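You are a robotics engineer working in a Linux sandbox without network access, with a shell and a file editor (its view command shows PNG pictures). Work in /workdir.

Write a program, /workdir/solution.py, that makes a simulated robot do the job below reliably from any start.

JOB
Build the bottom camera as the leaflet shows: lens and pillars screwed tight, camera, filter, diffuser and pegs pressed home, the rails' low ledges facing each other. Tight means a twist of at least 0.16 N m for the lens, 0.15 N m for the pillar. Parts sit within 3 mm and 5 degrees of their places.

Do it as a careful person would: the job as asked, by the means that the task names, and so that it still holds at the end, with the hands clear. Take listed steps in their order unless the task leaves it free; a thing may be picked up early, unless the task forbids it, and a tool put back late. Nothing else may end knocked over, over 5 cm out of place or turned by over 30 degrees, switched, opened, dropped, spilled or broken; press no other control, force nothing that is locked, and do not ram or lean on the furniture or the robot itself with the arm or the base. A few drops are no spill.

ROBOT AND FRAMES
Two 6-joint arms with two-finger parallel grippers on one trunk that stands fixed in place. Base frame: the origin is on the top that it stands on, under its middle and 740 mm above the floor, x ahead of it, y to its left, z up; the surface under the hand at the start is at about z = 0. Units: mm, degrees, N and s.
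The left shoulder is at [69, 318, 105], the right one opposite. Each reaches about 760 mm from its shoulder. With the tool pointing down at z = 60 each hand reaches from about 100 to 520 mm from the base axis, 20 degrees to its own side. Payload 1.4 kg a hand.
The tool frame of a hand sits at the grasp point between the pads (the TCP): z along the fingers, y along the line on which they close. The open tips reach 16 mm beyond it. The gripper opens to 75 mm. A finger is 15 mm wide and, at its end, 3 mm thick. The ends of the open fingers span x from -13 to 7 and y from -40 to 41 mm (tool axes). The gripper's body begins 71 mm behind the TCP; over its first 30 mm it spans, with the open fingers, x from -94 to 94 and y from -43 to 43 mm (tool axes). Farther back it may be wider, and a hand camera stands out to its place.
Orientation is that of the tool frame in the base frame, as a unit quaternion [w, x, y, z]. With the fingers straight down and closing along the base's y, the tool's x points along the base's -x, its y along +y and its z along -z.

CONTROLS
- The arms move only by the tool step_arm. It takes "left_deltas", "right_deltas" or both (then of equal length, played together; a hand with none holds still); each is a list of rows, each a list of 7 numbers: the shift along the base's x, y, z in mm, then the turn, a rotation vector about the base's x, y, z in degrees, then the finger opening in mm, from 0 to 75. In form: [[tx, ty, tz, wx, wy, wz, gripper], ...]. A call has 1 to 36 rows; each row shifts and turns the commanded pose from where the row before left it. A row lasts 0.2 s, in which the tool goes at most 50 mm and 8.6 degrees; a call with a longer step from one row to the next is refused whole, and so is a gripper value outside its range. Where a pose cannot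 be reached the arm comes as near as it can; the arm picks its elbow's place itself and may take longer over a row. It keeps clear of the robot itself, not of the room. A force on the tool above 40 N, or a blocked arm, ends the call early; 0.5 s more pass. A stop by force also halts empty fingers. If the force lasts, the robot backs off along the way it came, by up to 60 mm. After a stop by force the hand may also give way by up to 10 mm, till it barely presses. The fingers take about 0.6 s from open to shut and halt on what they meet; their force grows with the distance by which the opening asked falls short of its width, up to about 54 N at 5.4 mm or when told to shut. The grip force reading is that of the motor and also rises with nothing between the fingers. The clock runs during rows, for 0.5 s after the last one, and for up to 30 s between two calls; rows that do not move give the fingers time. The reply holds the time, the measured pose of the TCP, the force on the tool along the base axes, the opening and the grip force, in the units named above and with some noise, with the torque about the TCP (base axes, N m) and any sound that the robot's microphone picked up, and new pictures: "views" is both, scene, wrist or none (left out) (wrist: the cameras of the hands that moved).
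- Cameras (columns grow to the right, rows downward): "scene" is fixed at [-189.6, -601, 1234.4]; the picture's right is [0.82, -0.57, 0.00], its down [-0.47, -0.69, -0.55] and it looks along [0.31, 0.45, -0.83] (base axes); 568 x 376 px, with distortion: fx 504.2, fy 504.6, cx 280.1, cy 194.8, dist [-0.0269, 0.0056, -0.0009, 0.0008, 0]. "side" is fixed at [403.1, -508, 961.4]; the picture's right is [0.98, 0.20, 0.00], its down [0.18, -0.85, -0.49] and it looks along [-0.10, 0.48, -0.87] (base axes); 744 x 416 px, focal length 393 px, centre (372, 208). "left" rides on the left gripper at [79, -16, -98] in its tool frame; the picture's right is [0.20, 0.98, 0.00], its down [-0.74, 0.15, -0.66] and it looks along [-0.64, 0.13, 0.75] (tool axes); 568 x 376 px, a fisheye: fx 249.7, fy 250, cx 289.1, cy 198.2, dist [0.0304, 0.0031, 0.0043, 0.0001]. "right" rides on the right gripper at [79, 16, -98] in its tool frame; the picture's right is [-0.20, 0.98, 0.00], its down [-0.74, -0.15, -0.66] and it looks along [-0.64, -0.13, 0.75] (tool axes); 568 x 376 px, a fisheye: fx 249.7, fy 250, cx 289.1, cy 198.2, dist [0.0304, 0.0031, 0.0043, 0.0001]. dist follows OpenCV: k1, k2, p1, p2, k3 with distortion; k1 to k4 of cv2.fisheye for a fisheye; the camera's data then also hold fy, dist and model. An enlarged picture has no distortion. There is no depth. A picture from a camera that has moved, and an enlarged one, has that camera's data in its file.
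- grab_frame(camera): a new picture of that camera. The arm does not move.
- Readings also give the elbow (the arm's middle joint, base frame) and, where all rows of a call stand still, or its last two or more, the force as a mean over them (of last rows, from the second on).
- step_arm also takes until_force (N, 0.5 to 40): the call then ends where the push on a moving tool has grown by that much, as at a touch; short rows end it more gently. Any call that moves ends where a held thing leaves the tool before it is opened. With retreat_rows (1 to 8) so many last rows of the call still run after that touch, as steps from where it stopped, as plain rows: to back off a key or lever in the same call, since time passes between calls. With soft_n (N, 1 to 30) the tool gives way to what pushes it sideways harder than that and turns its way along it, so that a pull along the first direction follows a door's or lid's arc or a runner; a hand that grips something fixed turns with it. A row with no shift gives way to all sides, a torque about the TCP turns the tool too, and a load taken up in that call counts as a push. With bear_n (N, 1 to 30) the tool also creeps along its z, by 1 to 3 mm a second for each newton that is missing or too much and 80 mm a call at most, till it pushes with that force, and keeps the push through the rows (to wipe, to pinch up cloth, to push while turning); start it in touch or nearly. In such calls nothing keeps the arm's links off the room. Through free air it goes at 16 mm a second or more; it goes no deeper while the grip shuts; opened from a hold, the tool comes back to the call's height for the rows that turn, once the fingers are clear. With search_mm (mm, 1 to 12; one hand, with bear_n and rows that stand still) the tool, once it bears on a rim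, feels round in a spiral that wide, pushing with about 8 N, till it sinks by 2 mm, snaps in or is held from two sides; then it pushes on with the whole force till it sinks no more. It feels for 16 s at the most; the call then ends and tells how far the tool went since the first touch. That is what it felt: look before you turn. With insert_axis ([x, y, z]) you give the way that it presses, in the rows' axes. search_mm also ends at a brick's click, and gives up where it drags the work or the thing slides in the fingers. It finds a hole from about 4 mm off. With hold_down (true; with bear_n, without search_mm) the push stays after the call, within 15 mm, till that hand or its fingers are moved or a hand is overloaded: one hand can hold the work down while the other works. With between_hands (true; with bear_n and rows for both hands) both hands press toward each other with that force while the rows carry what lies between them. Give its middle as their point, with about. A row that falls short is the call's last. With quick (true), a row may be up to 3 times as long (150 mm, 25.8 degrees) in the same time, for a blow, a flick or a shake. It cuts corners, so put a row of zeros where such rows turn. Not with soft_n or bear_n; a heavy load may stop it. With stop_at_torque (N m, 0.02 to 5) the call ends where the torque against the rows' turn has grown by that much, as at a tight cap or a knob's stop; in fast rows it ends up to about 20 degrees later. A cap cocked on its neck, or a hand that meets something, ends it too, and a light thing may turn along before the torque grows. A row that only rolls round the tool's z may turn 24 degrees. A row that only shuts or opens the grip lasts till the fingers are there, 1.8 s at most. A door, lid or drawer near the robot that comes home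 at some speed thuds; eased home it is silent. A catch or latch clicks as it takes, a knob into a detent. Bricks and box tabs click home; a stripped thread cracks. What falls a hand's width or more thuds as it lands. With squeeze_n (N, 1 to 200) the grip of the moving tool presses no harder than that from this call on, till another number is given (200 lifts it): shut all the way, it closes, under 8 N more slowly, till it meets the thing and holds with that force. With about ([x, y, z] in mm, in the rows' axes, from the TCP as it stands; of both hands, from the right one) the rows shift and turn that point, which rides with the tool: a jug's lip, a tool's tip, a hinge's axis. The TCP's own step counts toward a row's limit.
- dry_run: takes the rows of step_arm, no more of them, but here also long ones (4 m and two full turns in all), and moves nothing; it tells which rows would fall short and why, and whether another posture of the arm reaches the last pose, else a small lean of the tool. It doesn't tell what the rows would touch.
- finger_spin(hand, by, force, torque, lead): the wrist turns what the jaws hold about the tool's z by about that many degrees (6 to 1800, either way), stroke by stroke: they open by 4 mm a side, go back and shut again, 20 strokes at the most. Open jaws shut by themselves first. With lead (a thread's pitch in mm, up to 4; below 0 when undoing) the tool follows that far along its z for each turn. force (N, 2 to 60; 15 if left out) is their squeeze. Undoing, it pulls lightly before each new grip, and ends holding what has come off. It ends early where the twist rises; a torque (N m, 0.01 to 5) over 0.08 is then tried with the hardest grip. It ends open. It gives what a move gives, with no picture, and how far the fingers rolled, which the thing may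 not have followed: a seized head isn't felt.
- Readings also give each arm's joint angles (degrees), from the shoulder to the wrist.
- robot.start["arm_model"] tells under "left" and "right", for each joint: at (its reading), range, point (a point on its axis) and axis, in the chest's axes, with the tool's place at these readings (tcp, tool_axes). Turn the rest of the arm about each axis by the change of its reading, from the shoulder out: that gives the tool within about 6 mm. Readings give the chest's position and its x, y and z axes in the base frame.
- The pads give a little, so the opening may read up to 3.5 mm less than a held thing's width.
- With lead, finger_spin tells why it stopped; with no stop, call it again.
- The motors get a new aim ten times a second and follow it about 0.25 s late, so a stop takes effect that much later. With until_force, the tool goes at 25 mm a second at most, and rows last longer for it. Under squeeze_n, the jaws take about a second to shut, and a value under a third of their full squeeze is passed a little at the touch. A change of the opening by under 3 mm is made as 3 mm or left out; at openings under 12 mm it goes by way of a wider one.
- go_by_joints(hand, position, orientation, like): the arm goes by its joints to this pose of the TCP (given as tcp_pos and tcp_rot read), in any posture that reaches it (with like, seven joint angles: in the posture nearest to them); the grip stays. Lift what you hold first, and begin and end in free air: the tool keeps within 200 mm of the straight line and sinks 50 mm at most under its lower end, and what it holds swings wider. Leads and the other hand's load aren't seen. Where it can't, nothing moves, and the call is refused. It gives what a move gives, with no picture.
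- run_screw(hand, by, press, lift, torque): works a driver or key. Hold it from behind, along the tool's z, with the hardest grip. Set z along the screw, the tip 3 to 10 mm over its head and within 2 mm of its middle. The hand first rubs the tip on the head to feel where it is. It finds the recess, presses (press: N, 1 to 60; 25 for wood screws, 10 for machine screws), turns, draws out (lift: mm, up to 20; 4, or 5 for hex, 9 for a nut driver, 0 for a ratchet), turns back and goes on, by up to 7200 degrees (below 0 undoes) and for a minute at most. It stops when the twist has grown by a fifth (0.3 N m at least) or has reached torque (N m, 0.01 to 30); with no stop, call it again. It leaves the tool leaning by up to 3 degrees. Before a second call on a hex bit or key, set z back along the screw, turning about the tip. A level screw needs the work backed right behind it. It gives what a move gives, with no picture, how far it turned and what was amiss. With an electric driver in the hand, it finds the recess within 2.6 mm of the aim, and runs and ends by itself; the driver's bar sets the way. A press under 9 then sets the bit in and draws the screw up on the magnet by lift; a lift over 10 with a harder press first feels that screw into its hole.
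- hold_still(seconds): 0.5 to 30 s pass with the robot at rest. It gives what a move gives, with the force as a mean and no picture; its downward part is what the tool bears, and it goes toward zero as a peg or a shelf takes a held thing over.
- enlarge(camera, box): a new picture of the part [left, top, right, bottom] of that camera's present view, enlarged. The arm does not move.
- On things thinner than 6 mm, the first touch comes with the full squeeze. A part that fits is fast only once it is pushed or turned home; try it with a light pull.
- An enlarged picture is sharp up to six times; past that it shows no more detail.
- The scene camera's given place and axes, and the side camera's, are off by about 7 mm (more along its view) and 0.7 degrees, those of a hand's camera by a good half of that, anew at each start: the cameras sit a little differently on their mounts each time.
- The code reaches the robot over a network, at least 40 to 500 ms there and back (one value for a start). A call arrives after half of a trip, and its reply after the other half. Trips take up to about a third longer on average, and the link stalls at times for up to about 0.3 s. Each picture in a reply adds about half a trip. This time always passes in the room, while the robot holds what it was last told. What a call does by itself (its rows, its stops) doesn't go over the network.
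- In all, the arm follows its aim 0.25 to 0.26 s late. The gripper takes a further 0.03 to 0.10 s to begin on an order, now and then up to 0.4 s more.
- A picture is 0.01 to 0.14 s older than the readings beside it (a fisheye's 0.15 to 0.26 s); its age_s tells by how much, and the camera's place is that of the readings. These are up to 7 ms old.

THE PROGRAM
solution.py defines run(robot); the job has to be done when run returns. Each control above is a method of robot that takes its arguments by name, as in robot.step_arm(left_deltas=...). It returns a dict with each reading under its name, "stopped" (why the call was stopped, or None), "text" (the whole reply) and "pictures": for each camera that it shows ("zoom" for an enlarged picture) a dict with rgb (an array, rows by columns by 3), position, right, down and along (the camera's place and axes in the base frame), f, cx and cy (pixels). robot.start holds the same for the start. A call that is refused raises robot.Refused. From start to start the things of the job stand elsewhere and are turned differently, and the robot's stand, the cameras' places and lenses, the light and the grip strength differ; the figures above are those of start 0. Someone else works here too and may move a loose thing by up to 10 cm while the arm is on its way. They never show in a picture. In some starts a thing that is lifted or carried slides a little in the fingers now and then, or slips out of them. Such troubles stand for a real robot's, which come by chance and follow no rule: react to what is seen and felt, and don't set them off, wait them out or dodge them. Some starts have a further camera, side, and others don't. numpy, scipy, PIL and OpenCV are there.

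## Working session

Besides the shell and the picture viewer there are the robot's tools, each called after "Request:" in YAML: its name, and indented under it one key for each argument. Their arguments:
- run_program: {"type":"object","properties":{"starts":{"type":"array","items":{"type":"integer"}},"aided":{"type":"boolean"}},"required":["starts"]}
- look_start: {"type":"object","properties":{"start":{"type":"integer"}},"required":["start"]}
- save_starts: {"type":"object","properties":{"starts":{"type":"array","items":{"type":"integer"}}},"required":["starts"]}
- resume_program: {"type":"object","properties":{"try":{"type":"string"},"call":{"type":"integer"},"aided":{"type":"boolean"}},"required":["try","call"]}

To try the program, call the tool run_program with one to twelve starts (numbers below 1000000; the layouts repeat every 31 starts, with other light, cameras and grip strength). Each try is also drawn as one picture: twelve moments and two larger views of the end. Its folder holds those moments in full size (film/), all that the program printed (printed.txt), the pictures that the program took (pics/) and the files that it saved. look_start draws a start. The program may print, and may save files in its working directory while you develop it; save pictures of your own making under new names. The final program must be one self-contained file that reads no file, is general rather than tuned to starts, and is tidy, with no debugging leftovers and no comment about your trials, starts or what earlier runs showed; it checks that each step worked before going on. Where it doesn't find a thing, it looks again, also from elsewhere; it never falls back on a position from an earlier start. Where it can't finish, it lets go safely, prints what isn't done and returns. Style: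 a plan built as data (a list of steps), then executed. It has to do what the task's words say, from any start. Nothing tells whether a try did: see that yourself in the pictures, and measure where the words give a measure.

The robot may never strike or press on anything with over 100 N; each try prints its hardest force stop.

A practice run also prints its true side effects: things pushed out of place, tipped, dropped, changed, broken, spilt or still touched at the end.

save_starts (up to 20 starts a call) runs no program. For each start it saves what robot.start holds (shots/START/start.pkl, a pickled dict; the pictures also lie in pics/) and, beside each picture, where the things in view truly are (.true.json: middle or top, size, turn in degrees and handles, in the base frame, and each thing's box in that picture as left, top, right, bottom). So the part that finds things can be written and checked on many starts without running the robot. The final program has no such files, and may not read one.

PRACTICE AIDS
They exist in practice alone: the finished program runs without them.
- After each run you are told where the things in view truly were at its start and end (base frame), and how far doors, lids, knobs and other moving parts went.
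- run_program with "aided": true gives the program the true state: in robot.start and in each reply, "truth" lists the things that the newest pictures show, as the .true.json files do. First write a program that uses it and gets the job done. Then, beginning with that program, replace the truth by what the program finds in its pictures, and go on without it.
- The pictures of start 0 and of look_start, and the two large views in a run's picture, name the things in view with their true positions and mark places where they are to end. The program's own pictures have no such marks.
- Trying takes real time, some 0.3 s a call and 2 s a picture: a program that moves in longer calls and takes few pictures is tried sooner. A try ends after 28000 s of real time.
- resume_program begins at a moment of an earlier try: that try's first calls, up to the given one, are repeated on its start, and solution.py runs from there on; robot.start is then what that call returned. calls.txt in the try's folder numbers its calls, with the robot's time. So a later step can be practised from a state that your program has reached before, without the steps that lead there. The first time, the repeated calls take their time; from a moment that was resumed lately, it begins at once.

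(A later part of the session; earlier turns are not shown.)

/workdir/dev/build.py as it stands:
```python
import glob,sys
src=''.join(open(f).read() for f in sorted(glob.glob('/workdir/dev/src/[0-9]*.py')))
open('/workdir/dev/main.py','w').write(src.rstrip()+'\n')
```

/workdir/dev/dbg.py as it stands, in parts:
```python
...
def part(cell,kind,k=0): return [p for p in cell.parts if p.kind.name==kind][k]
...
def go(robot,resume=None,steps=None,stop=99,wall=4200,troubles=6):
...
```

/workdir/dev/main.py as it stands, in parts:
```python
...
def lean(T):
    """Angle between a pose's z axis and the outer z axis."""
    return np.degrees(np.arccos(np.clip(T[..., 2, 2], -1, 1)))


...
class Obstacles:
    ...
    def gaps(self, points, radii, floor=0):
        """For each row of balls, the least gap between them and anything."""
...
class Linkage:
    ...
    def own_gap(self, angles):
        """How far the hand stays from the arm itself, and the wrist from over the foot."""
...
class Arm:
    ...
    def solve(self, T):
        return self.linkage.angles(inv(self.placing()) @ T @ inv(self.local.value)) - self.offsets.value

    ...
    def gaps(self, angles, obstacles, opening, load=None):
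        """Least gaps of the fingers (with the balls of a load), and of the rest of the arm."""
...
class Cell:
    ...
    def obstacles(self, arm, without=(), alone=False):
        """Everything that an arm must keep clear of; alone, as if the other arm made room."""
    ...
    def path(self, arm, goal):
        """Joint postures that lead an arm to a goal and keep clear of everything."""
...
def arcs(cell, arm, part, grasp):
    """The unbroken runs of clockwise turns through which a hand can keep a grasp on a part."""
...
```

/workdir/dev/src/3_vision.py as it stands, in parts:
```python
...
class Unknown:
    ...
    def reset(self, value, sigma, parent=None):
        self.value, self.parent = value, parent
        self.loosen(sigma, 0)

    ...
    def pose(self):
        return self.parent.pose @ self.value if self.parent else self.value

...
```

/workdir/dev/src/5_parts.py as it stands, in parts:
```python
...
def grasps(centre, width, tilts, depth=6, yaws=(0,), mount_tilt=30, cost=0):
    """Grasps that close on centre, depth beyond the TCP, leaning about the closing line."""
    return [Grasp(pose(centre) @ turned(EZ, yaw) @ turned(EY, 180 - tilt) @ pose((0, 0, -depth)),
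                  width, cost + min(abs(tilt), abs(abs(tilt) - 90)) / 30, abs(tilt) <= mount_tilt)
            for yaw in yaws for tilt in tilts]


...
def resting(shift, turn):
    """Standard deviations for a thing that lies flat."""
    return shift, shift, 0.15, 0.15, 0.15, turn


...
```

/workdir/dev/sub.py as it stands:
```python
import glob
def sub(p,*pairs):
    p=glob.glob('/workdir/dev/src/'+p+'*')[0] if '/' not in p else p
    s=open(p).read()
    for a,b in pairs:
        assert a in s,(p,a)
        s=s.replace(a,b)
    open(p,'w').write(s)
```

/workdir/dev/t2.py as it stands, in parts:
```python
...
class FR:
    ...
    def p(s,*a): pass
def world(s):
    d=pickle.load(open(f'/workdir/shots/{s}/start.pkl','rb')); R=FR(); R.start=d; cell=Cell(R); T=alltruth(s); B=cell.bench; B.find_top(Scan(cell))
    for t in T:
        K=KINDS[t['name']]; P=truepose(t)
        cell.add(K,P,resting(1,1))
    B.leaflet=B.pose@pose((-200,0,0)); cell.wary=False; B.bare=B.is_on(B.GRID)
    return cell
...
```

```bash
cd /workdir/dev; cat > t11.py <<'E'
from t2 import *
s=int(sys.argv[1]); cell=world(s); done=[]
for step in PLAN[:3+int(sys.argv[2])]:
    sup=part(cell,step.on.name); p=[p for p in cell.parts if p.kind is step.kind and p not in done][0]; done.append(p); p.reset(step.place,resting(1,1),sup)
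print(p.pose[:3,3],[a.linkage.foot for a in cell.arms])
for h in cell.arms:
    for g in p.kind.grasps[:7]:
        A=h.solve(p.pose@STROKE_TURNS[:48]@g.tool); L=h.linkage
        room=np.nan_to_num(np.minimum(A-L.low,L.high-A).min(1),nan=-99); own=L.own_gap(np.nan_to_num(A)); gap=np.minimum(*h.gaps(np.nan_to_num(A),cell.obstacles(h,[p],alone=True),39))
        print(h.side,round(float(180-lean(g.tool))),''.join('J' if r<5 else 'o' if o<5 else 'g' if q<3 else '.' for r,o,q in zip(room,own,gap)),own.round().astype(int)[::4])
E
python t11.py 9 1; python t11.py 1 3
```

```text
[ 166.07 -263.74   14.  ] [array([ 59.9, 299.9,   0. ]), array([  59.9, -300.1,    0. ])]
left 0 JJJJJJJJJJJJJJJJJJJJJJJJJJJJJJJJJJJJJJJJJJJJJJJJ [152 152 152 152 152 152 152 130 103 102 122 152]
left 10 JJJJJJJJJJJJJJJJJJJJJJJJJJJJJJJJJJJJJJJJJJJJJJJJ [152 152 152 152 152 152 152 136 104 102 126 152]
left 10 JJJJJJJJJJJJJJJJJJJJJJJJJJJJJJJJJJJJJJJJJJJJJJJJ [152 152 152 141 152 152 152 124 102 102 117 152]
left 20 JJJJJJJJJJJJJJJJJJJJJJJJJJJJJJJJJJJJJJJJJJJJJJJJ [152 152 152 152 152 152 152 140 104 102 129 152]
left 20 JJJJJJJJJJJJJJJJJJJJJJJJJJJJJJJJJJJJJJJJJJJJJJJJ [152 144 133 132 141 152 152 118 102 102 112 147]
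left 30 JJJJJJJJJJJJJJJJJJJJJJJJJJJJJJJJJ....JJJJJJJJJJJ [152 152 152 152 152 152 152 144 104 124 132 152]
left 30 JJJJJJJJJJJJJJJJJJJJJJJJJJJJJJJJJJJJJJJJJJJJJJJJ [152 140 126 125 136 152 146 111 101 102 107 136]
right 0 JJJJooooooooooo.ooooooooooo..oooooooooooJJJJJJJJ [-38 -26  -8  -4   2 -17 -15   8  -8 -15 -38 -25]
right 10 JJJJJJoooooooooooooooooooooooooooooooJJJJJJJJJJJ [-26 -22  -6  -9   3 -27 -23   0 -10 -11 -31 -14]
right 10 JJJooooooooooo.goooooooooooo..oooooooooooJJJJJJJ [-52 -32 -10   0   3  -8  -8  10  -5 -19 -46 -34]
right 20 JJJJJJJJJooooooooooooooooooooooooooJJJJJJJJJJJJJ [-14 -19  -5 -14  -2 -39 -30  -8 -13  -7 -23  -4]
right 20 JJJoooooooooooggoooooooooooo..ooooooooooJJJJJJJJ [-57 -38 -13   2   4  -1  -2   9  -3 -21 -54 -44]
right 30 JJJJJJJJJJJJooooooooooooooooooooJJJJJJJJJJJJJJJJ [ -5 -16  -5 -18 -10 -51 -33 -15 -15  -5 -17   4]
right 30 JJJJooooooooooggooooJJJJooo...ooooooooooJJJJJJJJ [-40 -43 -15   3   5   5   3   8  -1 -21 -50 -34]
[150.32 213.28  14.  ] [array([ 60. , 299.9,   0. ]), array([  60. , -300.1,    0. ])]
left 0 ...ooooooooJJJJJJJJJJJJoooooooo.....oooooooooo.. [ 10   2  -9 -36 -10 -35 -12   2   9   2  -7  -4]
left 10 .ooooooooJJJJJJJJJJJJJJJJoooooooo...oooooooooo.. [  7   1  -3 -24   1 -22  -8   2   3  -1 -18 -11]
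left 10 ....ooooooooJJJJJJJJJJoooooooo.......oooooooo..g [  9   3 -14 -49 -19 -50 -19   1  15   6   2   1]
left 20 oooooooJJJJJJJJJJJJJJJJJJJJoooooooo.oooooooooogo [  0   0   1 -14  11 -11  -6   3  -2  -3 -32 -16]
left 20 gg..ooooooooooJJJJJJoooooooooo.......ggggggggggg [  9   4 -18 -63 -23 -59 -25   0  15   9   9   6]
left 30 oooooJJJJJJJJJJJJJJJJJJJJJJJJJoooooooooooooooooo [ -7  -1   0  -6  18  -1  -5   4  -8  -5 -46 -20]
left 30 gg..oooooooooJJJJJJJJooooooooo.......gJJJJJJgggg [  9   5 -20 -54 -29 -47 -28   0  15  11  13  10]
right 0 JJJJJJJJJJJJJJJJJJJJJJJJJJJJJJJJJJJJJJJJJJJJJJJJ [132 135 152 152 147 110 104 110 147 152 152 135]
right 10 JJJJJJJJJJJJJJJJJJJJJJJJJJJJJJJJJJJJJJJJJJJJJJJJ [152 152 152 152 152 112 104 112 152 152 152 152]
right 10 JJJJJJJJJJJJJJJJJJJJJJJJJJJJJJJJJJJJJJJJJJJJJJJJ [123 127 136 152 139 107 104 107 139 152 136 127]
right 20 JJJJJJJJJJJJJJJJJJJJggggg....JJJJJJJJJJJJJJJJJJJ [152 152 152 152 152 106 115 106 152 152 152 152]
right 20 JJJJJJJJggJJJJJJJJJJJJJJJJJJJJJJJJJJJJJggJJJJJJJ [114 119 133 152 130 105 104 105 130 152 133 119]
right 30 JJJJJJJJJJJJJJJJ.................JJJJJJJJJJJJJJJ [152 152 152 152 140 134 131 134 140 152 152 152]
right 30 JJJJJJJJggJJJJJJJJJJJJJJJJJJJJJJJJJJJJJggJJJJJJJ [106 113 131 152 121 103 104 103 121 152 131 113]
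```

```bash
cd /workdir/dev; sed -i 's/p.kind.grasps\[:7\]/p.kind.grasps[7:]/' t11.py; python t11.py 9 1 | cut -c1-60 | grep '\.'; python t11.py 1 3 | cut -c1-60| grep '\.'
```

```text
[ 166.07 -263.74   14.  ] [array([ 59.9, 299.9,   0. ]), arr
left 40 JJJJJJJJJJJJJJJJJJJJJJJJJJJJgggg.....gg...JJJJJJ [15
left 48 JJJJJJJJJJJJJJJJJJJJJJJJJJJggggg.....ggggg.JJJJJ [15
left 55 JJJJJJJJJJJJJJJJJJJJJJJJJJgggggg.....ggggggJJJJJ [15
left 62 JJJJJJJJJJJJJJJJJJJJJJJJJJgggggg.....gggggggJJJJ [15
right 40 JJJoooooooo..gggJJJJJJJJJJJJ....oooooooooJJJJJJJ [-
right 48 Joooooooooo..JJJJJJJJJJJJJJJJJ...oooooooooJJJJJJ [-
[150.32 213.28  14.  ] [array([ 60. , 299.9,   0. ]), array(
left 40 ooggoooooooooJJJJJJJJoooooooo......JJJJJJJJJJJJo [  
left 48 JJgoooooooooooJJJJJJooooooooo...JJJJJJJJJJJJJJJJ [  
left 55 JJJooooooooooooJJJJoooooooooo..JJJJJJJJJJJJJJJJJ [  
left 62 JJJJooooooooooJJJJooooooooooo.JJJJJJJJJJJJJJJJJJ [  
right 40 JJJJJJJJJJJJJJJ......ggggg...gggggJJJJJJJJJJJJJJ [1
right 48 JJJJJJJJJJJJJJJggg...gggggggggggggJJJJJJJJJJJJJJ [1
right 62 JJJJJJJJJJJJJJJggggggggggg.gggggggJJJJJJJJJJJJJJ [1
```

```bash
cd /workdir/dev; cat > ed.py <<'E'
from sub import sub
sub('90_mount',
('''key=lambda choice: len(choice[2]) - 5 * choice[1].cost
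                           + 4 * (choice[0] is arm) + 3 * (choice[1] is arm.grasp))''',
'''key=lambda choice: (len(choice[2]) - 1) * (
        1 - 0.2 * choice[1].cost + 0.15 * (choice[0] is arm) + 0.1 * (choice[1] is arm.grasp)))'''),
("               for arc in arcs(cell, hand, part, grasp)]","               for arc in arcs(cell, hand, part, grasp) if len(arc) > 2]"))
E
python ed.py; python build.py; cd ..; cat > solution.py <<'E'
import sys; sys.path.insert(0,'/workdir/dev')
from dbg import *
def run(robot): go(robot,wall=4300,troubles=6)
E
python -c "
import sys; sys.path.insert(0,'dev'); import dbg"; python -m pyflakes dev/main.py 2>&1 | head; grep -n "cell.look(\|see(cell" dev/main.py
```

```text
python3.13: No module named pyflakes
1603:                cell.look(arm, base)
1644:        return cell.look(arm, part) or found_in([Scan(cell, arm, part)])
1656:def see(cell, arm, part, support=None):
1662:    if not (cell.look(arm, part, support) or cell.look(arm, part, support)):
1675:            see(cell, arm, *watched)
1686:    see(cell, arm, part)
1704:    see(cell, arm, part)
1724:    see(cell, arm, part)
1731:    see(cell, arm, part)
1781:    while not cell.look(arm, part):
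1800:    see(cell, arm, part, support)
1807:        see(cell, arm, part, support)
1843:    see(cell, arm, part)
1903:        see(cell, arm, part, part.parent)
1939:    see(cell, arm, part, support)
```

Request:
run_program:
  starts: [1,5,11,2,9,3,6,7]
  aided: true

```text
start 1: the program ran to its end; ended at 2985 s after 1337 calls; force stops 0; side effects: none; picture: runs/035_start1/film.png
truly, at the start (base frame, mm): camera base middle [191.0, 133.0, 13.0], turned -100.0 degrees; carrier plate middle [159.0, -113.0, 20.0], turned 72.0 degrees; ring light middle [350.0, -291.0, 14.0], turned -2.0 degrees; board rail middle [435.0, 189.0, 8.0], turned -99.0 degrees; board rail middle [400.0, 46.0, 8.0], turned -159.0 degrees; camera middle [338.0, 316.0, 23.0], turned 104.0 degrees; lens middle [505.0, 600.0, 17.0], turned 18.0 degrees; lens filter middle [527.0, 505.0, 6.0], turned -95.0 degrees; pillar middle [286.0, 461.0, 13.0], turned -162.0 degrees; pillar middle [230.0, 325.0, 13.0], turned 75.0 degrees; pillar middle [343.0, 225.0, 13.0], turned -67.0 degrees; pillar middle [87.0, 479.0, 13.0], turned 165.0 degrees; diffuser ring middle [564.0, -165.0, 8.0], turned -128.0 degrees; brass peg middle [440.0, 521.0, 40.0], turned -100.0 degrees; brass peg middle [432.0, 472.0, 40.0], turned -100.0 degrees; brass peg middle [424.0, 422.0, 40.0], turned -100.0 degrees
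truly, at the end (base frame, mm): camera base middle [191.0, 133.0, 13.0], turned -100.0 degrees; carrier plate middle [191.0, 134.0, 102.0], turned 80.0 degrees; ring light middle [191.0, 133.0, 113.0], turned 68.0 degrees; board rail middle [164.0, 138.0, 157.0], turned 80.0 degrees; board rail middle [218.0, 129.0, 157.0], turned -100.0 degrees; camera middle [191.0, 133.0, 37.0], turned -10.0 degrees; lens middle [191.0, 133.0, 79.0], turned -63.0 degrees; lens filter middle [191.0, 133.0, 101.0], turned -176.0 degrees; pillar middle [232.0, 53.0, 61.0], turned 64.0 degrees; pillar middle [257.0, 194.0, 61.0], turned 136.0 degrees; pillar middle [151.0, 213.0, 61.0], turned -174.0 degrees; pillar middle [125.0, 72.0, 61.0], turned 105.0 degrees; diffuser ring middle [191.0, 133.0, 130.0], turned -59.0 degrees; brass peg middle [230.0, 192.0, 125.0], turned -145.0 degrees; brass peg middle [175.0, 201.0, 125.0], turned -173.0 degrees; brass peg middle [152.0, 75.0, 125.0], turned 151.0 degrees
pillar: the hand doesn't get to where it is sent
ring light: the arm was stopped: stopped in row 5 (right hand): the held thing left the tool; the commanded pose is now the measured one

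start 5: the program ran to its end; ended at 3385 s after 1356 calls; force stops 0; side effects: bc rail is still touched; picture: runs/035_start5/film.png
truly, at the start (base frame, mm): camera base middle [329.0, -98.0, 13.0], turned 94.0 degrees; carrier plate middle [377.0, -301.0, 19.0], turned -8.0 degrees; ring light middle [97.0, -471.0, 14.0], turned -68.0 degrees; board rail middle [481.0, 4.0, 8.0], turned -107.0 degrees; board rail middle [205.0, -270.0, 8.0], turned -96.0 degrees; camera middle [124.0, -78.0, 23.0], turned 46.0 degrees; lens middle [266.0, 173.0, 17.0], turned 27.0 degrees; lens filter middle [190.0, -1.0, 6.0], turned 75.0 degrees; pillar middle [160.0, 310.0, 13.0], turned -130.0 degrees; pillar middle [585.0, 276.0, 13.0], turned 88.0 degrees; pillar middle [226.0, 80.0, 13.0], turned 142.0 degrees; pillar middle [269.0, 253.0, 13.0], turned 148.0 degrees; diffuser ring middle [533.0, -494.0, 8.0], turned 96.0 degrees; brass peg middle [385.0, 228.0, 40.0], turned -92.0 degrees; brass peg middle [383.0, 178.0, 40.0], turned -92.0 degrees; brass peg middle [381.0, 128.0, 40.0], turned -92.0 degrees
truly, at the end (base frame, mm): camera base middle [329.0, -98.0, 13.0], turned 94.0 degrees; carrier plate middle [329.0, -98.0, 102.0], turned -86.0 degrees; ring light middle [328.0, -98.0, 113.0], turned -2.0 degrees; board rail middle [219.0, 279.0, 33.0], turned -116.0 degrees; board rail middle [357.0, -95.0, 157.0], turned -86.0 degrees; camera middle [329.0, -98.0, 37.0], turned 3.0 degrees; lens middle [329.0, -98.0, 79.0], turned 12.0 degrees; lens filter middle [329.0, -98.0, 101.0], turned 49.0 degrees; pillar middle [280.0, -174.0, 61.0], turned 93.0 degrees; pillar middle [388.0, -166.0, 61.0], turned 72.0 degrees; pillar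 middle [270.0, -30.0, 61.0], turned 34.0 degrees; pillar middle [377.0, -22.0, 61.0], turned 133.0 degrees; diffuser ring middle [328.0, -98.0, 130.0], turned 153.0 degrees; brass peg middle [362.0, -159.0, 125.0], turned -131.0 degrees; brass peg middle [305.0, -164.0, 125.0], turned -134.0 degrees; brass peg middle [296.0, -36.0, 125.0], turned -115.0 degrees
pillar: no free path

start 11: the program ran to its end; ended at 3176 s after 1333 calls; force stops 0; side effects: none; picture: runs/035_start11/film.png
truly, at the start (base frame, mm): camera base middle [400.0, -208.0, 13.0], turned -130.0 degrees; carrier plate middle [409.0, -508.0, 15.0], turned 35.0 degrees; ring light middle [676.0, -484.0, 14.0], turned -143.0 degrees; board rail middle [290.0, -358.0, 8.0], turned 145.0 degrees; board rail middle [518.0, -105.0, 8.0], turned -52.0 degrees; camera middle [336.0, -47.0, 23.0], turned -32.0 degrees; lens middle [6.0, -165.0, 17.0], turned 89.0 degrees; lens filter middle [184.0, -58.0, 6.0], turned -126.0 degrees; pillar middle [201.0, -116.0, 13.0], turned -134.0 degrees; pillar middle [102.0, 75.0, 13.0], turned 96.0 degrees; pillar middle [279.0, 152.0, 13.0], turned -151.0 degrees; pillar middle [256.0, 212.0, 13.0], turned 76.0 degrees; diffuser ring middle [714.0, -250.0, 8.0], turned -80.0 degrees; brass peg middle [165.0, 172.0, 40.0], turned -45.0 degrees; brass peg middle [200.0, 136.0, 40.0], turned -45.0 degrees; brass peg middle [235.0, 101.0, 40.0], turned -45.0 degrees
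truly, at the end (base frame, mm): camera base middle [400.0, -209.0, 13.0], turned -130.0 degrees; carrier plate middle [400.0, -209.0, 102.0], turned 50.0 degrees; ring light middle [399.0, -209.0, 113.0], turned -92.0 degrees; board rail middle [421.0, -228.0, 157.0], turned -130.0 degrees; board rail middle [377.0, -191.0, 157.0], turned 50.0 degrees; camera middle [400.0, -209.0, 37.0], turned -41.0 degrees; lens middle [400.0, -209.0, 79.0], turned -164.0 degrees; lens filter middle [400.0, -209.0, 101.0], turned -151.0 degrees; pillar middle [395.0, -299.0, 61.0], turned 166.0 degrees; pillar middle [488.0, -188.0, 61.0], turned 67.0 degrees; pillar middle [312.0, -229.0, 61.0], turned -36.0 degrees; pillar middle [405.0, -119.0, 61.0], turned 3.0 degrees; diffuser ring middle [399.0, -209.0, 130.0], turned -64.0 degrees; brass peg middle [462.0, -178.0, 125.0], turned -145.0 degrees; brass peg middle [419.0, -142.0, 125.0], turned -85.0 degrees; brass peg middle [337.0, -240.0, 125.0], turned -71.0 degrees
lens: what carries the lens has come loose

start 2: the program ran to its end; ended at 2637 s after 1175 calls; force stops 0; side effects: none; picture: runs/035_start2/film.png
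truly, at the start (base frame, mm): camera base middle [323.0, 250.0, 13.0], turned -90.0 degrees; carrier plate middle [186.0, -26.0, 19.0], turned -151.0 degrees; ring light middle [287.0, -234.0, 14.0], turned 59.0 degrees; board rail middle [434.0, 325.0, 8.0], turned 100.0 degrees; board rail middle [432.0, 60.0, 8.0], turned -90.0 degrees; camera middle [243.0, 449.0, 23.0], turned 46.0 degrees; lens middle [424.0, 706.0, 17.0], turned 47.0 degrees; lens filter middle [195.0, 309.0, 6.0], turned 134.0 degrees; pillar middle [141.0, 170.0, 13.0], turned 163.0 degrees; pillar middle [299.0, 709.0, 13.0], turned -131.0 degrees; pillar middle [267.0, 596.0, 13.0], turned -91.0 degrees; pillar middle [131.0, 484.0, 13.0], turned 56.0 degrees; diffuser ring middle [520.0, -119.0, 8.0], turned 99.0 degrees; brass peg middle [446.0, 607.0, 40.0], turned -130.0 degrees; brass peg middle [414.0, 569.0, 40.0], turned -130.0 degrees; brass peg middle [382.0, 531.0, 40.0], turned -130.0 degrees
truly, at the end (base frame, mm): camera base middle [323.0, 250.0, 13.0], turned -90.0 degrees; carrier plate middle [323.0, 250.0, 102.0], turned -90.0 degrees; ring light middle [322.0, 249.0, 113.0], turned 115.0 degrees; board rail middle [434.0, 325.0, 8.0], turned 100.0 degrees; board rail middle [432.0, 60.0, 8.0], turned -90.0 degrees; camera middle [323.0, 250.0, 37.0], turned 0.0 degrees; lens middle [323.0, 250.0, 79.0], turned -93.0 degrees; lens filter middle [323.0, 250.0, 101.0], turned 71.0 degrees; pillar middle [377.0, 322.0, 61.0], turned -161.0 degrees; pillar middle [269.0, 322.0, 61.0], turned 107.0 degrees; pillar middle [377.0, 178.0, 61.0], turned 135.0 degrees; pillar middle [269.0, 178.0, 61.0], turned 138.0 degrees; diffuser ring middle [322.0, 249.0, 130.0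], turned 151.0 degrees; brass peg middle [446.0, 607.0, 40.0], turned -130.0 degrees; brass peg middle [414.0, 569.0, 40.0], turned -130.0 degrees; brass peg middle [382.0, 531.0, 40.0], turned -130.0 degrees
camera: the camera is not where it was
ring light: the hand doesn't get to where it is sent
peg: the peg is not where it was
peg: no way to bring the peg to its place
peg: no way to bring the peg to its place
peg: no way to bring the peg to its place

start 9: the program ran to its end; ended at 1283 s after 456 calls; force stops 0; side effects: none; picture: runs/035_start9/film.png
truly, at the start (base frame, mm): camera base middle [239.0, -211.0, 13.0], turned 179.0 degrees; carrier plate middle [227.0, -416.0, 22.0], turned -86.0 degrees; ring light middle [349.0, -655.0, 14.0], turned 95.0 degrees; board rail middle [493.0, -68.0, 8.0], turned -90.0 degrees; board rail middle [425.0, -267.0, 8.0], turned -25.0 degrees; camera middle [190.0, 38.0, 23.0], turned 97.0 degrees; lens middle [406.0, -103.0, 17.0], turned 97.0 degrees; lens filter middle [81.0, 96.0, 6.0], turned -169.0 degrees; pillar middle [325.0, 16.0, 13.0], turned -148.0 degrees; pillar middle [317.0, 192.0, 13.0], turned 41.0 degrees; pillar middle [172.0, 249.0, 13.0], turned -126.0 degrees; pillar middle [530.0, 129.0, 13.0], turned -83.0 degrees; diffuser ring middle [393.0, -421.0, 8.0], turned 24.0 degrees; brass peg middle [438.0, 205.0, 40.0], turned -90.0 degrees; brass peg middle [438.0, 155.0, 40.0], turned -90.0 degrees; brass peg middle [438.0, 105.0, 40.0], turned -90.0 degrees
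truly, at the end (base frame, mm): camera base middle [239.0, -211.0, 13.0], turned 179.0 degrees; carrier plate middle [227.0, -416.0, 22.0], turned -86.0 degrees; ring light middle [349.0, -655.0, 14.0], turned 95.0 degrees; board rail middle [493.0, -68.0, 8.0], turned -90.0 degrees; board rail middle [425.0, -267.0, 8.0], turned -25.0 degrees; camera middle [239.0, -211.0, 37.0], turned 88.0 degrees; lens middle [239.0, -211.0, 79.0], turned -165.0 degrees; lens filter middle [239.0, -211.0, 101.0], turned 152.0 degrees; pillar middle [166.0, -263.0, 66.0], turned 14.0 degrees; pillar middle [317.0, 192.0, 13.0], turned 41.0 degrees; pillar middle [172.0, 249.0, 13.0], turned -126.0 degrees; pillar middle [530.0, 129.0, 13.0], turned -83.0 degrees; diffuser ring middle [393.0, -421.0, 8.0], turned 24.0 degrees; brass peg middle [438.0, 205.0, 40.0], turned -90.0 degrees; brass peg middle [438.0, 155.0, 40.0], turned -90.0 degrees; brass peg middle [438.0, 105.0, 40.0], turned -90.0 degrees
pillar: the pillar can't be turned
pillar: the pillar can't be turned
pillar: the pillar can't be turned
pillar: the pillar can't be turned
pillar: the pillar can't be turned
pillar: the pillar can't be turned

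start 3: the program ran to its end; ended at 1903 s after 729 calls; force stops 0; side effects: bc pillar is still touched; picture: runs/035_start3/film.png
truly, at the start (base frame, mm): camera base middle [214.0, 118.0, 13.0], turned -156.0 degrees; carrier plate middle [387.0, -130.0, 21.0], turned 11.0 degrees; ring light middle [256.0, -357.0, 14.0], turned 60.0 degrees; board rail middle [496.0, 129.0, 8.0], turned -83.0 degrees; board rail middle [450.0, 63.0, 8.0], turned -89.0 degrees; camera middle [374.0, 5.0, 23.0], turned 75.0 degrees; lens middle [188.0, 453.0, 17.0], turned -133.0 degrees; lens filter middle [473.0, 558.0, 6.0], turned 52.0 degrees; pillar middle [252.0, 470.0, 13.0], turned 96.0 degrees; pillar middle [382.0, 115.0, 13.0], turned 65.0 degrees; pillar middle [285.0, 300.0, 13.0], turned -112.0 degrees; pillar middle [566.0, 435.0, 13.0], turned -171.0 degrees; diffuser ring middle [459.0, -342.0, 8.0], turned 90.0 degrees; brass peg middle [418.0, 447.0, 40.0], turned -98.0 degrees; brass peg middle [411.0, 398.0, 40.0], turned -98.0 degrees; brass peg middle [404.0, 348.0, 40.0], turned -98.0 degrees
truly, at the end (base frame, mm): camera base middle [214.0, 118.0, 13.0], turned -156.0 degrees; carrier plate middle [387.0, -130.0, 21.0], turned 11.0 degrees; ring light middle [256.0, -357.0, 14.0], turned 60.0 degrees; board rail middle [496.0, 129.0, 8.0], turned -83.0 degrees; board rail middle [450.0, 63.0, 8.0], turned -89.0 degrees; camera middle [214.0, 118.0, 37.0], turned 24.0 degrees; lens middle [214.0, 118.0, 79.0], turned 45.0 degrees; lens filter middle [214.0, 118.0, 101.0], turned -33.0 degrees; pillar middle [257.0, 197.0, 61.0], turned 73.0 degrees; pillar middle [126.0, 138.0, 61.0], turned 108.0 degrees;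 pillar middle [171.0, 39.0, 61.0], turned -32.0 degrees; pillar middle [423.0, 16.0, 48.0], turned 64.0 degrees; diffuser ring middle [459.0, -342.0, 8.0], turned 90.0 degrees; brass peg middle [418.0, 447.0, 40.0], turned -98.0 degrees; brass peg middle [411.0, 398.0, 40.0], turned -98.0 degrees; brass peg middle [404.0, 348.0, 40.0], turned -98.0 degrees
lens: the hand doesn't get to where it is sent
pillar: the pillar is not where it was
pillar: the pillar is not where it was
pillar: the arm doesn't get to where it is sent
pillar: the arm doesn't get to where it is sent
pillar: a straight move is out of reach

start 6: the program ran to its end; ended at 153 s after 75 calls; force stops 0; side effects: none; picture: runs/035_start6/film.png
truly, at the start (base frame, mm): camera base middle [371.0, -281.0, 13.0], turned 74.0 degrees; carrier plate middle [210.0, -515.0, 21.0], turned 159.0 degrees; ring light middle [233.0, -737.0, 14.0], turned -148.0 degrees; board rail middle [495.0, -64.0, 8.0], turned -100.0 degrees; board rail middle [145.0, -233.0, 8.0], turned 92.0 degrees; camera middle [110.0, -4.0, 23.0], turned 51.0 degrees; lens middle [488.0, 193.0, 17.0], turned 114.0 degrees; lens filter middle [198.0, -136.0, 6.0], turned 45.0 degrees; pillar middle [210.0, 36.0, 13.0], turned -98.0 degrees; pillar middle [589.0, 144.0, 13.0], turned -159.0 degrees; pillar middle [373.0, -95.0, 13.0], turned 142.0 degrees; pillar middle [419.0, 21.0, 13.0], turned 109.0 degrees; diffuser ring middle [603.0, -542.0, 8.0], turned -5.0 degrees; brass peg middle [327.0, 169.0, 40.0], turned -96.0 degrees; brass peg middle [321.0, 119.0, 40.0], turned -96.0 degrees; brass peg middle [316.0, 69.0, 40.0], turned -96.0 degrees
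truly, at the end (base frame, mm): camera base middle [371.0, -281.0, 13.0], turned 74.0 degrees; carrier plate middle [210.0, -515.0, 21.0], turned 159.0 degrees; ring light middle [233.0, -737.0, 14.0], turned -148.0 degrees; board rail middle [495.0, -64.0, 8.0], turned -100.0 degrees; board rail middle [145.0, -233.0, 8.0], turned 92.0 degrees; camera middle [110.0, -4.0, 23.0], turned 51.0 degrees; lens middle [488.0, 193.0, 17.0], turned 114.0 degrees; lens filter middle [198.0, -136.0, 6.0], turned 45.0 degrees; pillar middle [210.0, 36.0, 13.0], turned -98.0 degrees; pillar middle [589.0, 144.0, 13.0], turned -159.0 degrees; pillar middle [373.0, -95.0, 13.0], turned 142.0 degrees; pillar middle [419.0, 21.0, 13.0], turned 109.0 degrees; diffuser ring middle [603.0, -542.0, 8.0], turned -5.0 degrees; brass peg middle [327.0, 169.0, 40.0], turned -96.0 degrees; brass peg middle [321.0, 119.0, 40.0], turned -96.0 degrees; brass peg middle [316.0, 69.0, 40.0], turned -96.0 degrees
Stopped: the base can't be found. Not mounted: camera, lens, filter, pillar, pillar, pillar, pillar, plate, ring light, diffuser, peg, peg, peg, peg, rail, rail

start 7: the program ran to its end; ended at 2850 s after 1220 calls; force stops 3, the hardest at 40 N; side effects: none; picture: runs/035_start7/film.png
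truly, at the start (base frame, mm): camera base middle [336.0, 86.0, 13.0], turned -177.0 degrees; carrier plate middle [291.0, -90.0, 22.0], turned -168.0 degrees; ring light middle [301.0, -282.0, 14.0], turned -160.0 degrees; board rail middle [392.0, 307.0, 8.0], turned -103.0 degrees; board rail middle [509.0, 98.0, 8.0], turned -102.0 degrees; camera middle [147.0, 212.0, 23.0], turned 100.0 degrees; lens middle [464.0, 222.0, 17.0], turned -141.0 degrees; lens filter middle [311.0, 351.0, 6.0], turned -71.0 degrees; pillar middle [285.0, 447.0, 13.0], turned 74.0 degrees; pillar middle [304.0, 243.0, 13.0], turned -175.0 degrees; pillar middle [443.0, 578.0, 13.0], turned -105.0 degrees; pillar middle [130.0, 489.0, 13.0], turned -25.0 degrees; diffuser ring middle [512.0, -311.0, 8.0], turned -138.0 degrees; brass peg middle [479.0, 472.0, 40.0], turned -96.0 degrees; brass peg middle [474.0, 422.0, 40.0], turned -96.0 degrees; brass peg middle [469.0, 372.0, 40.0], turned -96.0 degrees
truly, at the end (base frame, mm): camera base middle [336.0, 86.0, 13.0], turned -176.0 degrees; carrier plate middle [336.0, 86.0, 102.0], turned -176.0 degrees; ring light middle [335.0, 86.0, 113.0], turned -107.0 degrees; board rail middle [337.0, 59.0, 157.0], turned -176.0 degrees; board rail middle [334.0, 115.0, 157.0], turned 4.0 degrees; camera middle [336.0, 86.0, 37.0], turned 94.0 degrees; lens middle [336.0, 86.0, 79.0], turned 45.0 degrees; lens filter middle [336.0, 86.0, 102.0], turned -115.0 degrees; pillar middle [411.0, 37.0, 61.0], turned 145.0 degrees; pillar middle [267.0, 28.0, 61.0], turned 64.0 degrees; pillar middle [260.0, 136.0, 61.0], turned -147.0 degrees; pillar middle [404.0, 144.0, 61.0], turned 154.0 degrees; diffuser ring middle [335.0, 86.0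, 130.0], turned -89.0 degrees; brass peg middle [398.0, 118.0, 125.0], turned -161.0 degrees; brass peg middle [270.0, 110.0, 125.0], turned -131.0 degrees; brass peg middle [401.0, 63.0, 125.0], turned -176.0 degrees
rail: the place is out of reach
rail: the arm was stopped: stopped in row 6 (left hand): the force on the tool passed its limit at 40 N (the readings are from after the stop); the commanded pose is now the measured one
rail: the arm was stopped: stopped in row 6 (left hand): the force on the tool passed its limit at 40 N (the readings are from after the stop); the commanded pose is now the measured one
rail: the arm was stopped: stopped in row 6 (left hand): the force on the tool passed its limit at 40 N (the readings are from after the stop); the commanded pose is now the measured one
```

```bash
cd /workdir; wc -l dev/src/*; ls runs | tail -30; cat dev/L.sh; cat dev/dbg.py
```

```text
   93 dev/src/1_geo.py
  324 dev/src/2_shape.py
  238 dev/src/3_vision.py
  263 dev/src/4_arm.py
  127 dev/src/5_parts.py
  276 dev/src/6_world.py
   90 dev/src/70_route.py
  242 dev/src/75_find.py
   92 dev/src/8_hand.py
  278 dev/src/90_mount.py
 2023 total
029_start0
029_start1
029_start2
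029_start3
029_start4
029_start5
029_start6
029_start7
030_start1
030_start11
030_start13
030_start4
031_start1
031_start11
031_start3
031_start5
032_start1
033_start1
034_start0
034_start1
034_start2
034_start3
035_start1
035_start11
035_start2
035_start3
035_start5
035_start6
035_start7
035_start9
#!/bin/bash
# usage: L.sh [run dir glob] ; prints the log without successful observations
d=$(ls -d /workdir/runs/${1:-*} | tail -1)
grep -vE "obs [a-z ]* OK" $d/log.txt | cut -c1-${2:-200}; cat $d/printed.txt | tail -12
import sys,os,time,pickle; sys.path.insert(0,'/workdir/dev'); sys.path.insert(0,'/workdir')
os.environ['OMP_NUM_THREADS']=os.environ['OPENBLAS_NUM_THREADS']='1'
import main
from main import *
cv2.setNumThreads(1)
np.set_printoptions(precision=2,suppress=True,linewidth=200)
KINDS={'camera base':BASE,'camera':CAMERA,'lens':LENS,'lens filter':FILTER,'pillar':PILLAR,'brass peg':PEG,'carrier plate':PLATE,'ring light':LIGHT,'diffuser ring':DIFFUSER,'board rail':RAIL}
def truepose(t):
    R=turned(EZ,t['yaw'])@turned(EY,90 if t['tilt']>45 else 0); return pose(np.array(t['centre'])-R[:3,2]*t['size'][2]/2)@R
class Log:
    def __init__(s,robot):
        s.robot=robot; s.start=robot.start; s.Refused=robot.Refused; s.last=robot.start; s.n=0; s.truth=robot.start.get('truth'); s.f=open('log.txt','w'); s.g=open('texts.txt','w'); s.pic=0; s.t0=time.time(); s.wall=4200; s.troubles=99
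    def p(s,*a):
        print('[%d %.0f]'%(s.n,s.last['t']),*a,file=s.f,flush=True)
        if isinstance(a[0],str) and a[0]=='TROUBLE':
            s.troubles-=1
            if s.troubles<=0: raise SystemExit
    def tr(s,p): return terr(None,s,p).split(' est')[0]
    def rel(s,p,goal,tag=''): s.p('   REL',tag,twist(inv(goal)@p.pose),s.tr(p))
    def __getattr__(s,n):
        def f(**k):
            if time.time()-s.t0>s.wall: s.p('WALL LIMIT'); raise SystemExit
            r=getattr(s.robot,n)(**k); s.n+=1
            if 'left_tcp_pos' in r: s.last=r
            if r.get('truth'): s.truth=r['truth']
            x=[l for l in r['text'].split('\n') if not re.match(r"(left|right)(_(tcp|force|mean|wrist|grip|grasp|joint|elbow)| joints allow)|chest|t:|truth|picture",l) and l.strip()]
            if n in('enlarge','grab_frame'): x=[]
            print(s.n,n,{a:((len(b),np.sum(b,0)[:6].round(1).tolist()) if 'deltas' in a else b) for a,b in k.items() if a!='box'},x,*[(h[0],r[h+'_joint angles'],r[h+'_force'],r[h+'_wrist_torque'],r[h+'_grip_width']) for h in ('left','right') if h+'_force' in r and (h+'_deltas' in k or k.get('hand')==h)],file=s.g,flush=True)
            if x: s.p('   TEXT',n,' | '.join(x)[:400])
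            return r
        return f
def overlay(cell,arm,view,parts):
    im=np.ascontiguousarray((255*(view.rgb[:,:,::-1]/255)**.75).astype(np.uint8))
    for part in parts:
        T=inv(arm.camera_place.pose)@part.pose; P,_=part.shape.edges(inv(T)[:3,3],view.focal[0]); X=apply(T,P); X=X[view.shows(X)]
        if len(X) and not isinstance(part.shape,Fingers): X=X[~cell.hidden(arm,X,part)]
        for u in view.pixels(X): cv2.circle(im,tuple((u*16).astype(int)),18,(0,0,255) if part.parent is not arm else (255,0,255),-1,cv2.LINE_AA,4)
    return im
def hook(R):
    os.makedirs('ov',exist_ok=True)
    obs,fit0=Cell.observe,View.fit
    def fit(s,*a,**k): R.fit=fit0(s,*a,**k); return R.fit
    def observe(s,arm,view,part,*a,**k):
        before=inv(arm.camera_place.pose)@part.pose; t0=time.process_time()
        r=obs(s,arm,view,part,*a,**k); f=R.fit
        if f: R.p('     obs',part.kind.name,'OK ' if r else 'BAD','q%.2f v%.1f s%.0f'%(f.quality,f.share,f.surprise),difference(arm.camera_place.pose@f.pose,arm.camera_place.pose@before),'%.2fs'%(time.process_time()-t0))
        view.__dict__.setdefault('seen',[]).append(part)
        cv2.imwrite('ov/%04d.jpg'%R.n,overlay(s,arm,view,view.seen),[1,85])
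        return r
    Cell.observe=observe; View.fit=fit
def terr(cell,R,part):
    T=[t for t in R.truth or [] if KINDS.get(t['name']) is part.kind]
    if not T: return 'no truth'
    c=apply(part.pose,EZ*T[0]['size'][2]/2); t=min(T,key=lambda t:norm(c-t['centre']))
    I=lambda v:np.array(v,int).tolist()
    return f"{part.kind.name} {I(t['centre'])} yaw {I(t['yaw'])} tilt {t['tilt']} z {I(t['foot_top_z'])} est {c.round(1)} lean {lean(part.pose):.1f}"
def save(cell,R,name):
    for o in [cell]+cell.arms: o.robot=None
    pickle.dump((cell,R.n),open(f'{name}.pkl','wb'))
    for o in [cell]+cell.arms: o.robot=R
    R.p('CHECKPOINT',name)
def load(R,path):
    cell,R.n=pickle.load(open('/workdir/runs/'+path,'rb'))
    for o in [cell]+cell.arms: o.robot=R
    K={k.name:k for k in [*KINDS.values(),HOLDER]}
    for p in cell.parts: p.kind=K[p.kind.name]; p.shape=p.kind.shape
    return cell
def part(cell,kind,k=0): return [p for p in cell.parts if p.kind.name==kind][k]
def resync(cell,R,p):
    T=[t for t in R.truth if KINDS.get(t['name']) is p.kind]
    t=min(T,key=lambda t:norm(p.middle-t['centre'])); p.reset(truepose(t),resting(1,1))
def rel(cell,R,p,goal):
    R.p('   REL',p.kind.name,twist(inv(goal)@p.pose),'|',terr(cell,R,p).split(' est')[0])
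def st(R,a,tag=''):
    R.p('   ST',tag,'pos',a.pose[:3,3],'aim-read',difference(a.aim,a.read_pose()),'F',a.reading('force'),'T',a.reading('wrist_torque'),'w',a.reading('grip_width'),a.reading('grasp_force'))
def bring(cell,R,p,goal):
    t=time.process_time(); legs=route(cell,p,goal()); R.p('ROUTE',[(a.side,n,twist(T).round()) for a,n,T in legs],round(route.cost,1),round(time.process_time()-t,1))
    for a,n,T in legs[:-1]:
        pick(cell,a,p,n); R.p(terr(cell,R,p), twist(p.value@p.kind.grasps[n].tool))
        set_down(cell,a,n,T); R.p(terr(cell,R,p))
    a,n,_=legs[-1]
    pick(cell,a,p,n); R.p(terr(cell,R,p), twist(p.value@p.kind.grasps[n].tool))
    turn=easiest_turn(cell,a,p,n,goal()); return a,n,turn,lambda h: raised(goal()@turn,h)@inv(p.value)
def report(cell,R):
    import lay; cwd=os.getcwd(); s=int(cwd.split('start')[-1])%31; os.chdir('/workdir'); T=lay.things(s); os.chdir(cwd)
    R.p('BENCH',twist(cell.bench.pose),'leaflet',cell.bench.leaflet is not None and twist(inv(cell.bench.pose)@cell.bench.leaflet)); o=[]
    for p in cell.parts:
        C=[t for t in T if KINDS.get(t['name']) is p.kind]
        if not C: o.append(f'{p.kind.name} {p.middle.round()}'); continue
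        c=apply(p.pose,EZ*C[0]['size'][2]/2); t=min(C,key=lambda t:norm(c-t['centre'])); yaw=np.degrees(np.arctan2(p.pose[1,0],p.pose[0,0]))
        o.append(f"{p.kind.name} {norm(c-t['centre']):.0f}"+(f" y{(yaw-t['yaw']+90)%360-90:.0f}" if p.kind is RAIL else ''))
    R.p('STOCK','; '.join(o))
def go(robot,resume=None,steps=None,stop=99,wall=4200,troubles=6):
    R=Log(robot); R.wall=wall; R.troubles=troubles; hook(R); t0=time.process_time(); sv0,co0=main.survey,main.carry_out
    if resume:
        cell=load(R,resume+'.pkl'); mounted=[cell.parts[i] for i in cell.mounted]
        for a in cell.arms: a.grasp=None
        main.Cell=lambda robot: cell; main.survey=lambda *a: None
    else:
        def survey(cell,stock):
            try: sv0(cell,stock)
            finally: report(cell,R)
            cell.mounted=[]; save(cell,R,'c0')
        main.survey=survey; mounted=[]
    def carry_out(cell,step,done):
        i=len(done)
        if i<len(mounted): return mounted[i]
        if i>=stop: raise SystemExit
        p=co0(cell,step,done); cell.mounted=[cell.parts.index(q) for q in done+[p]]; save(cell,R,'c%d'%(i+1)); return p
    main.carry_out=carry_out
    try: main.run(R)
    except SystemExit: pass
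    R.p('FINISHED cpu',round(time.process_time()-t0))
```

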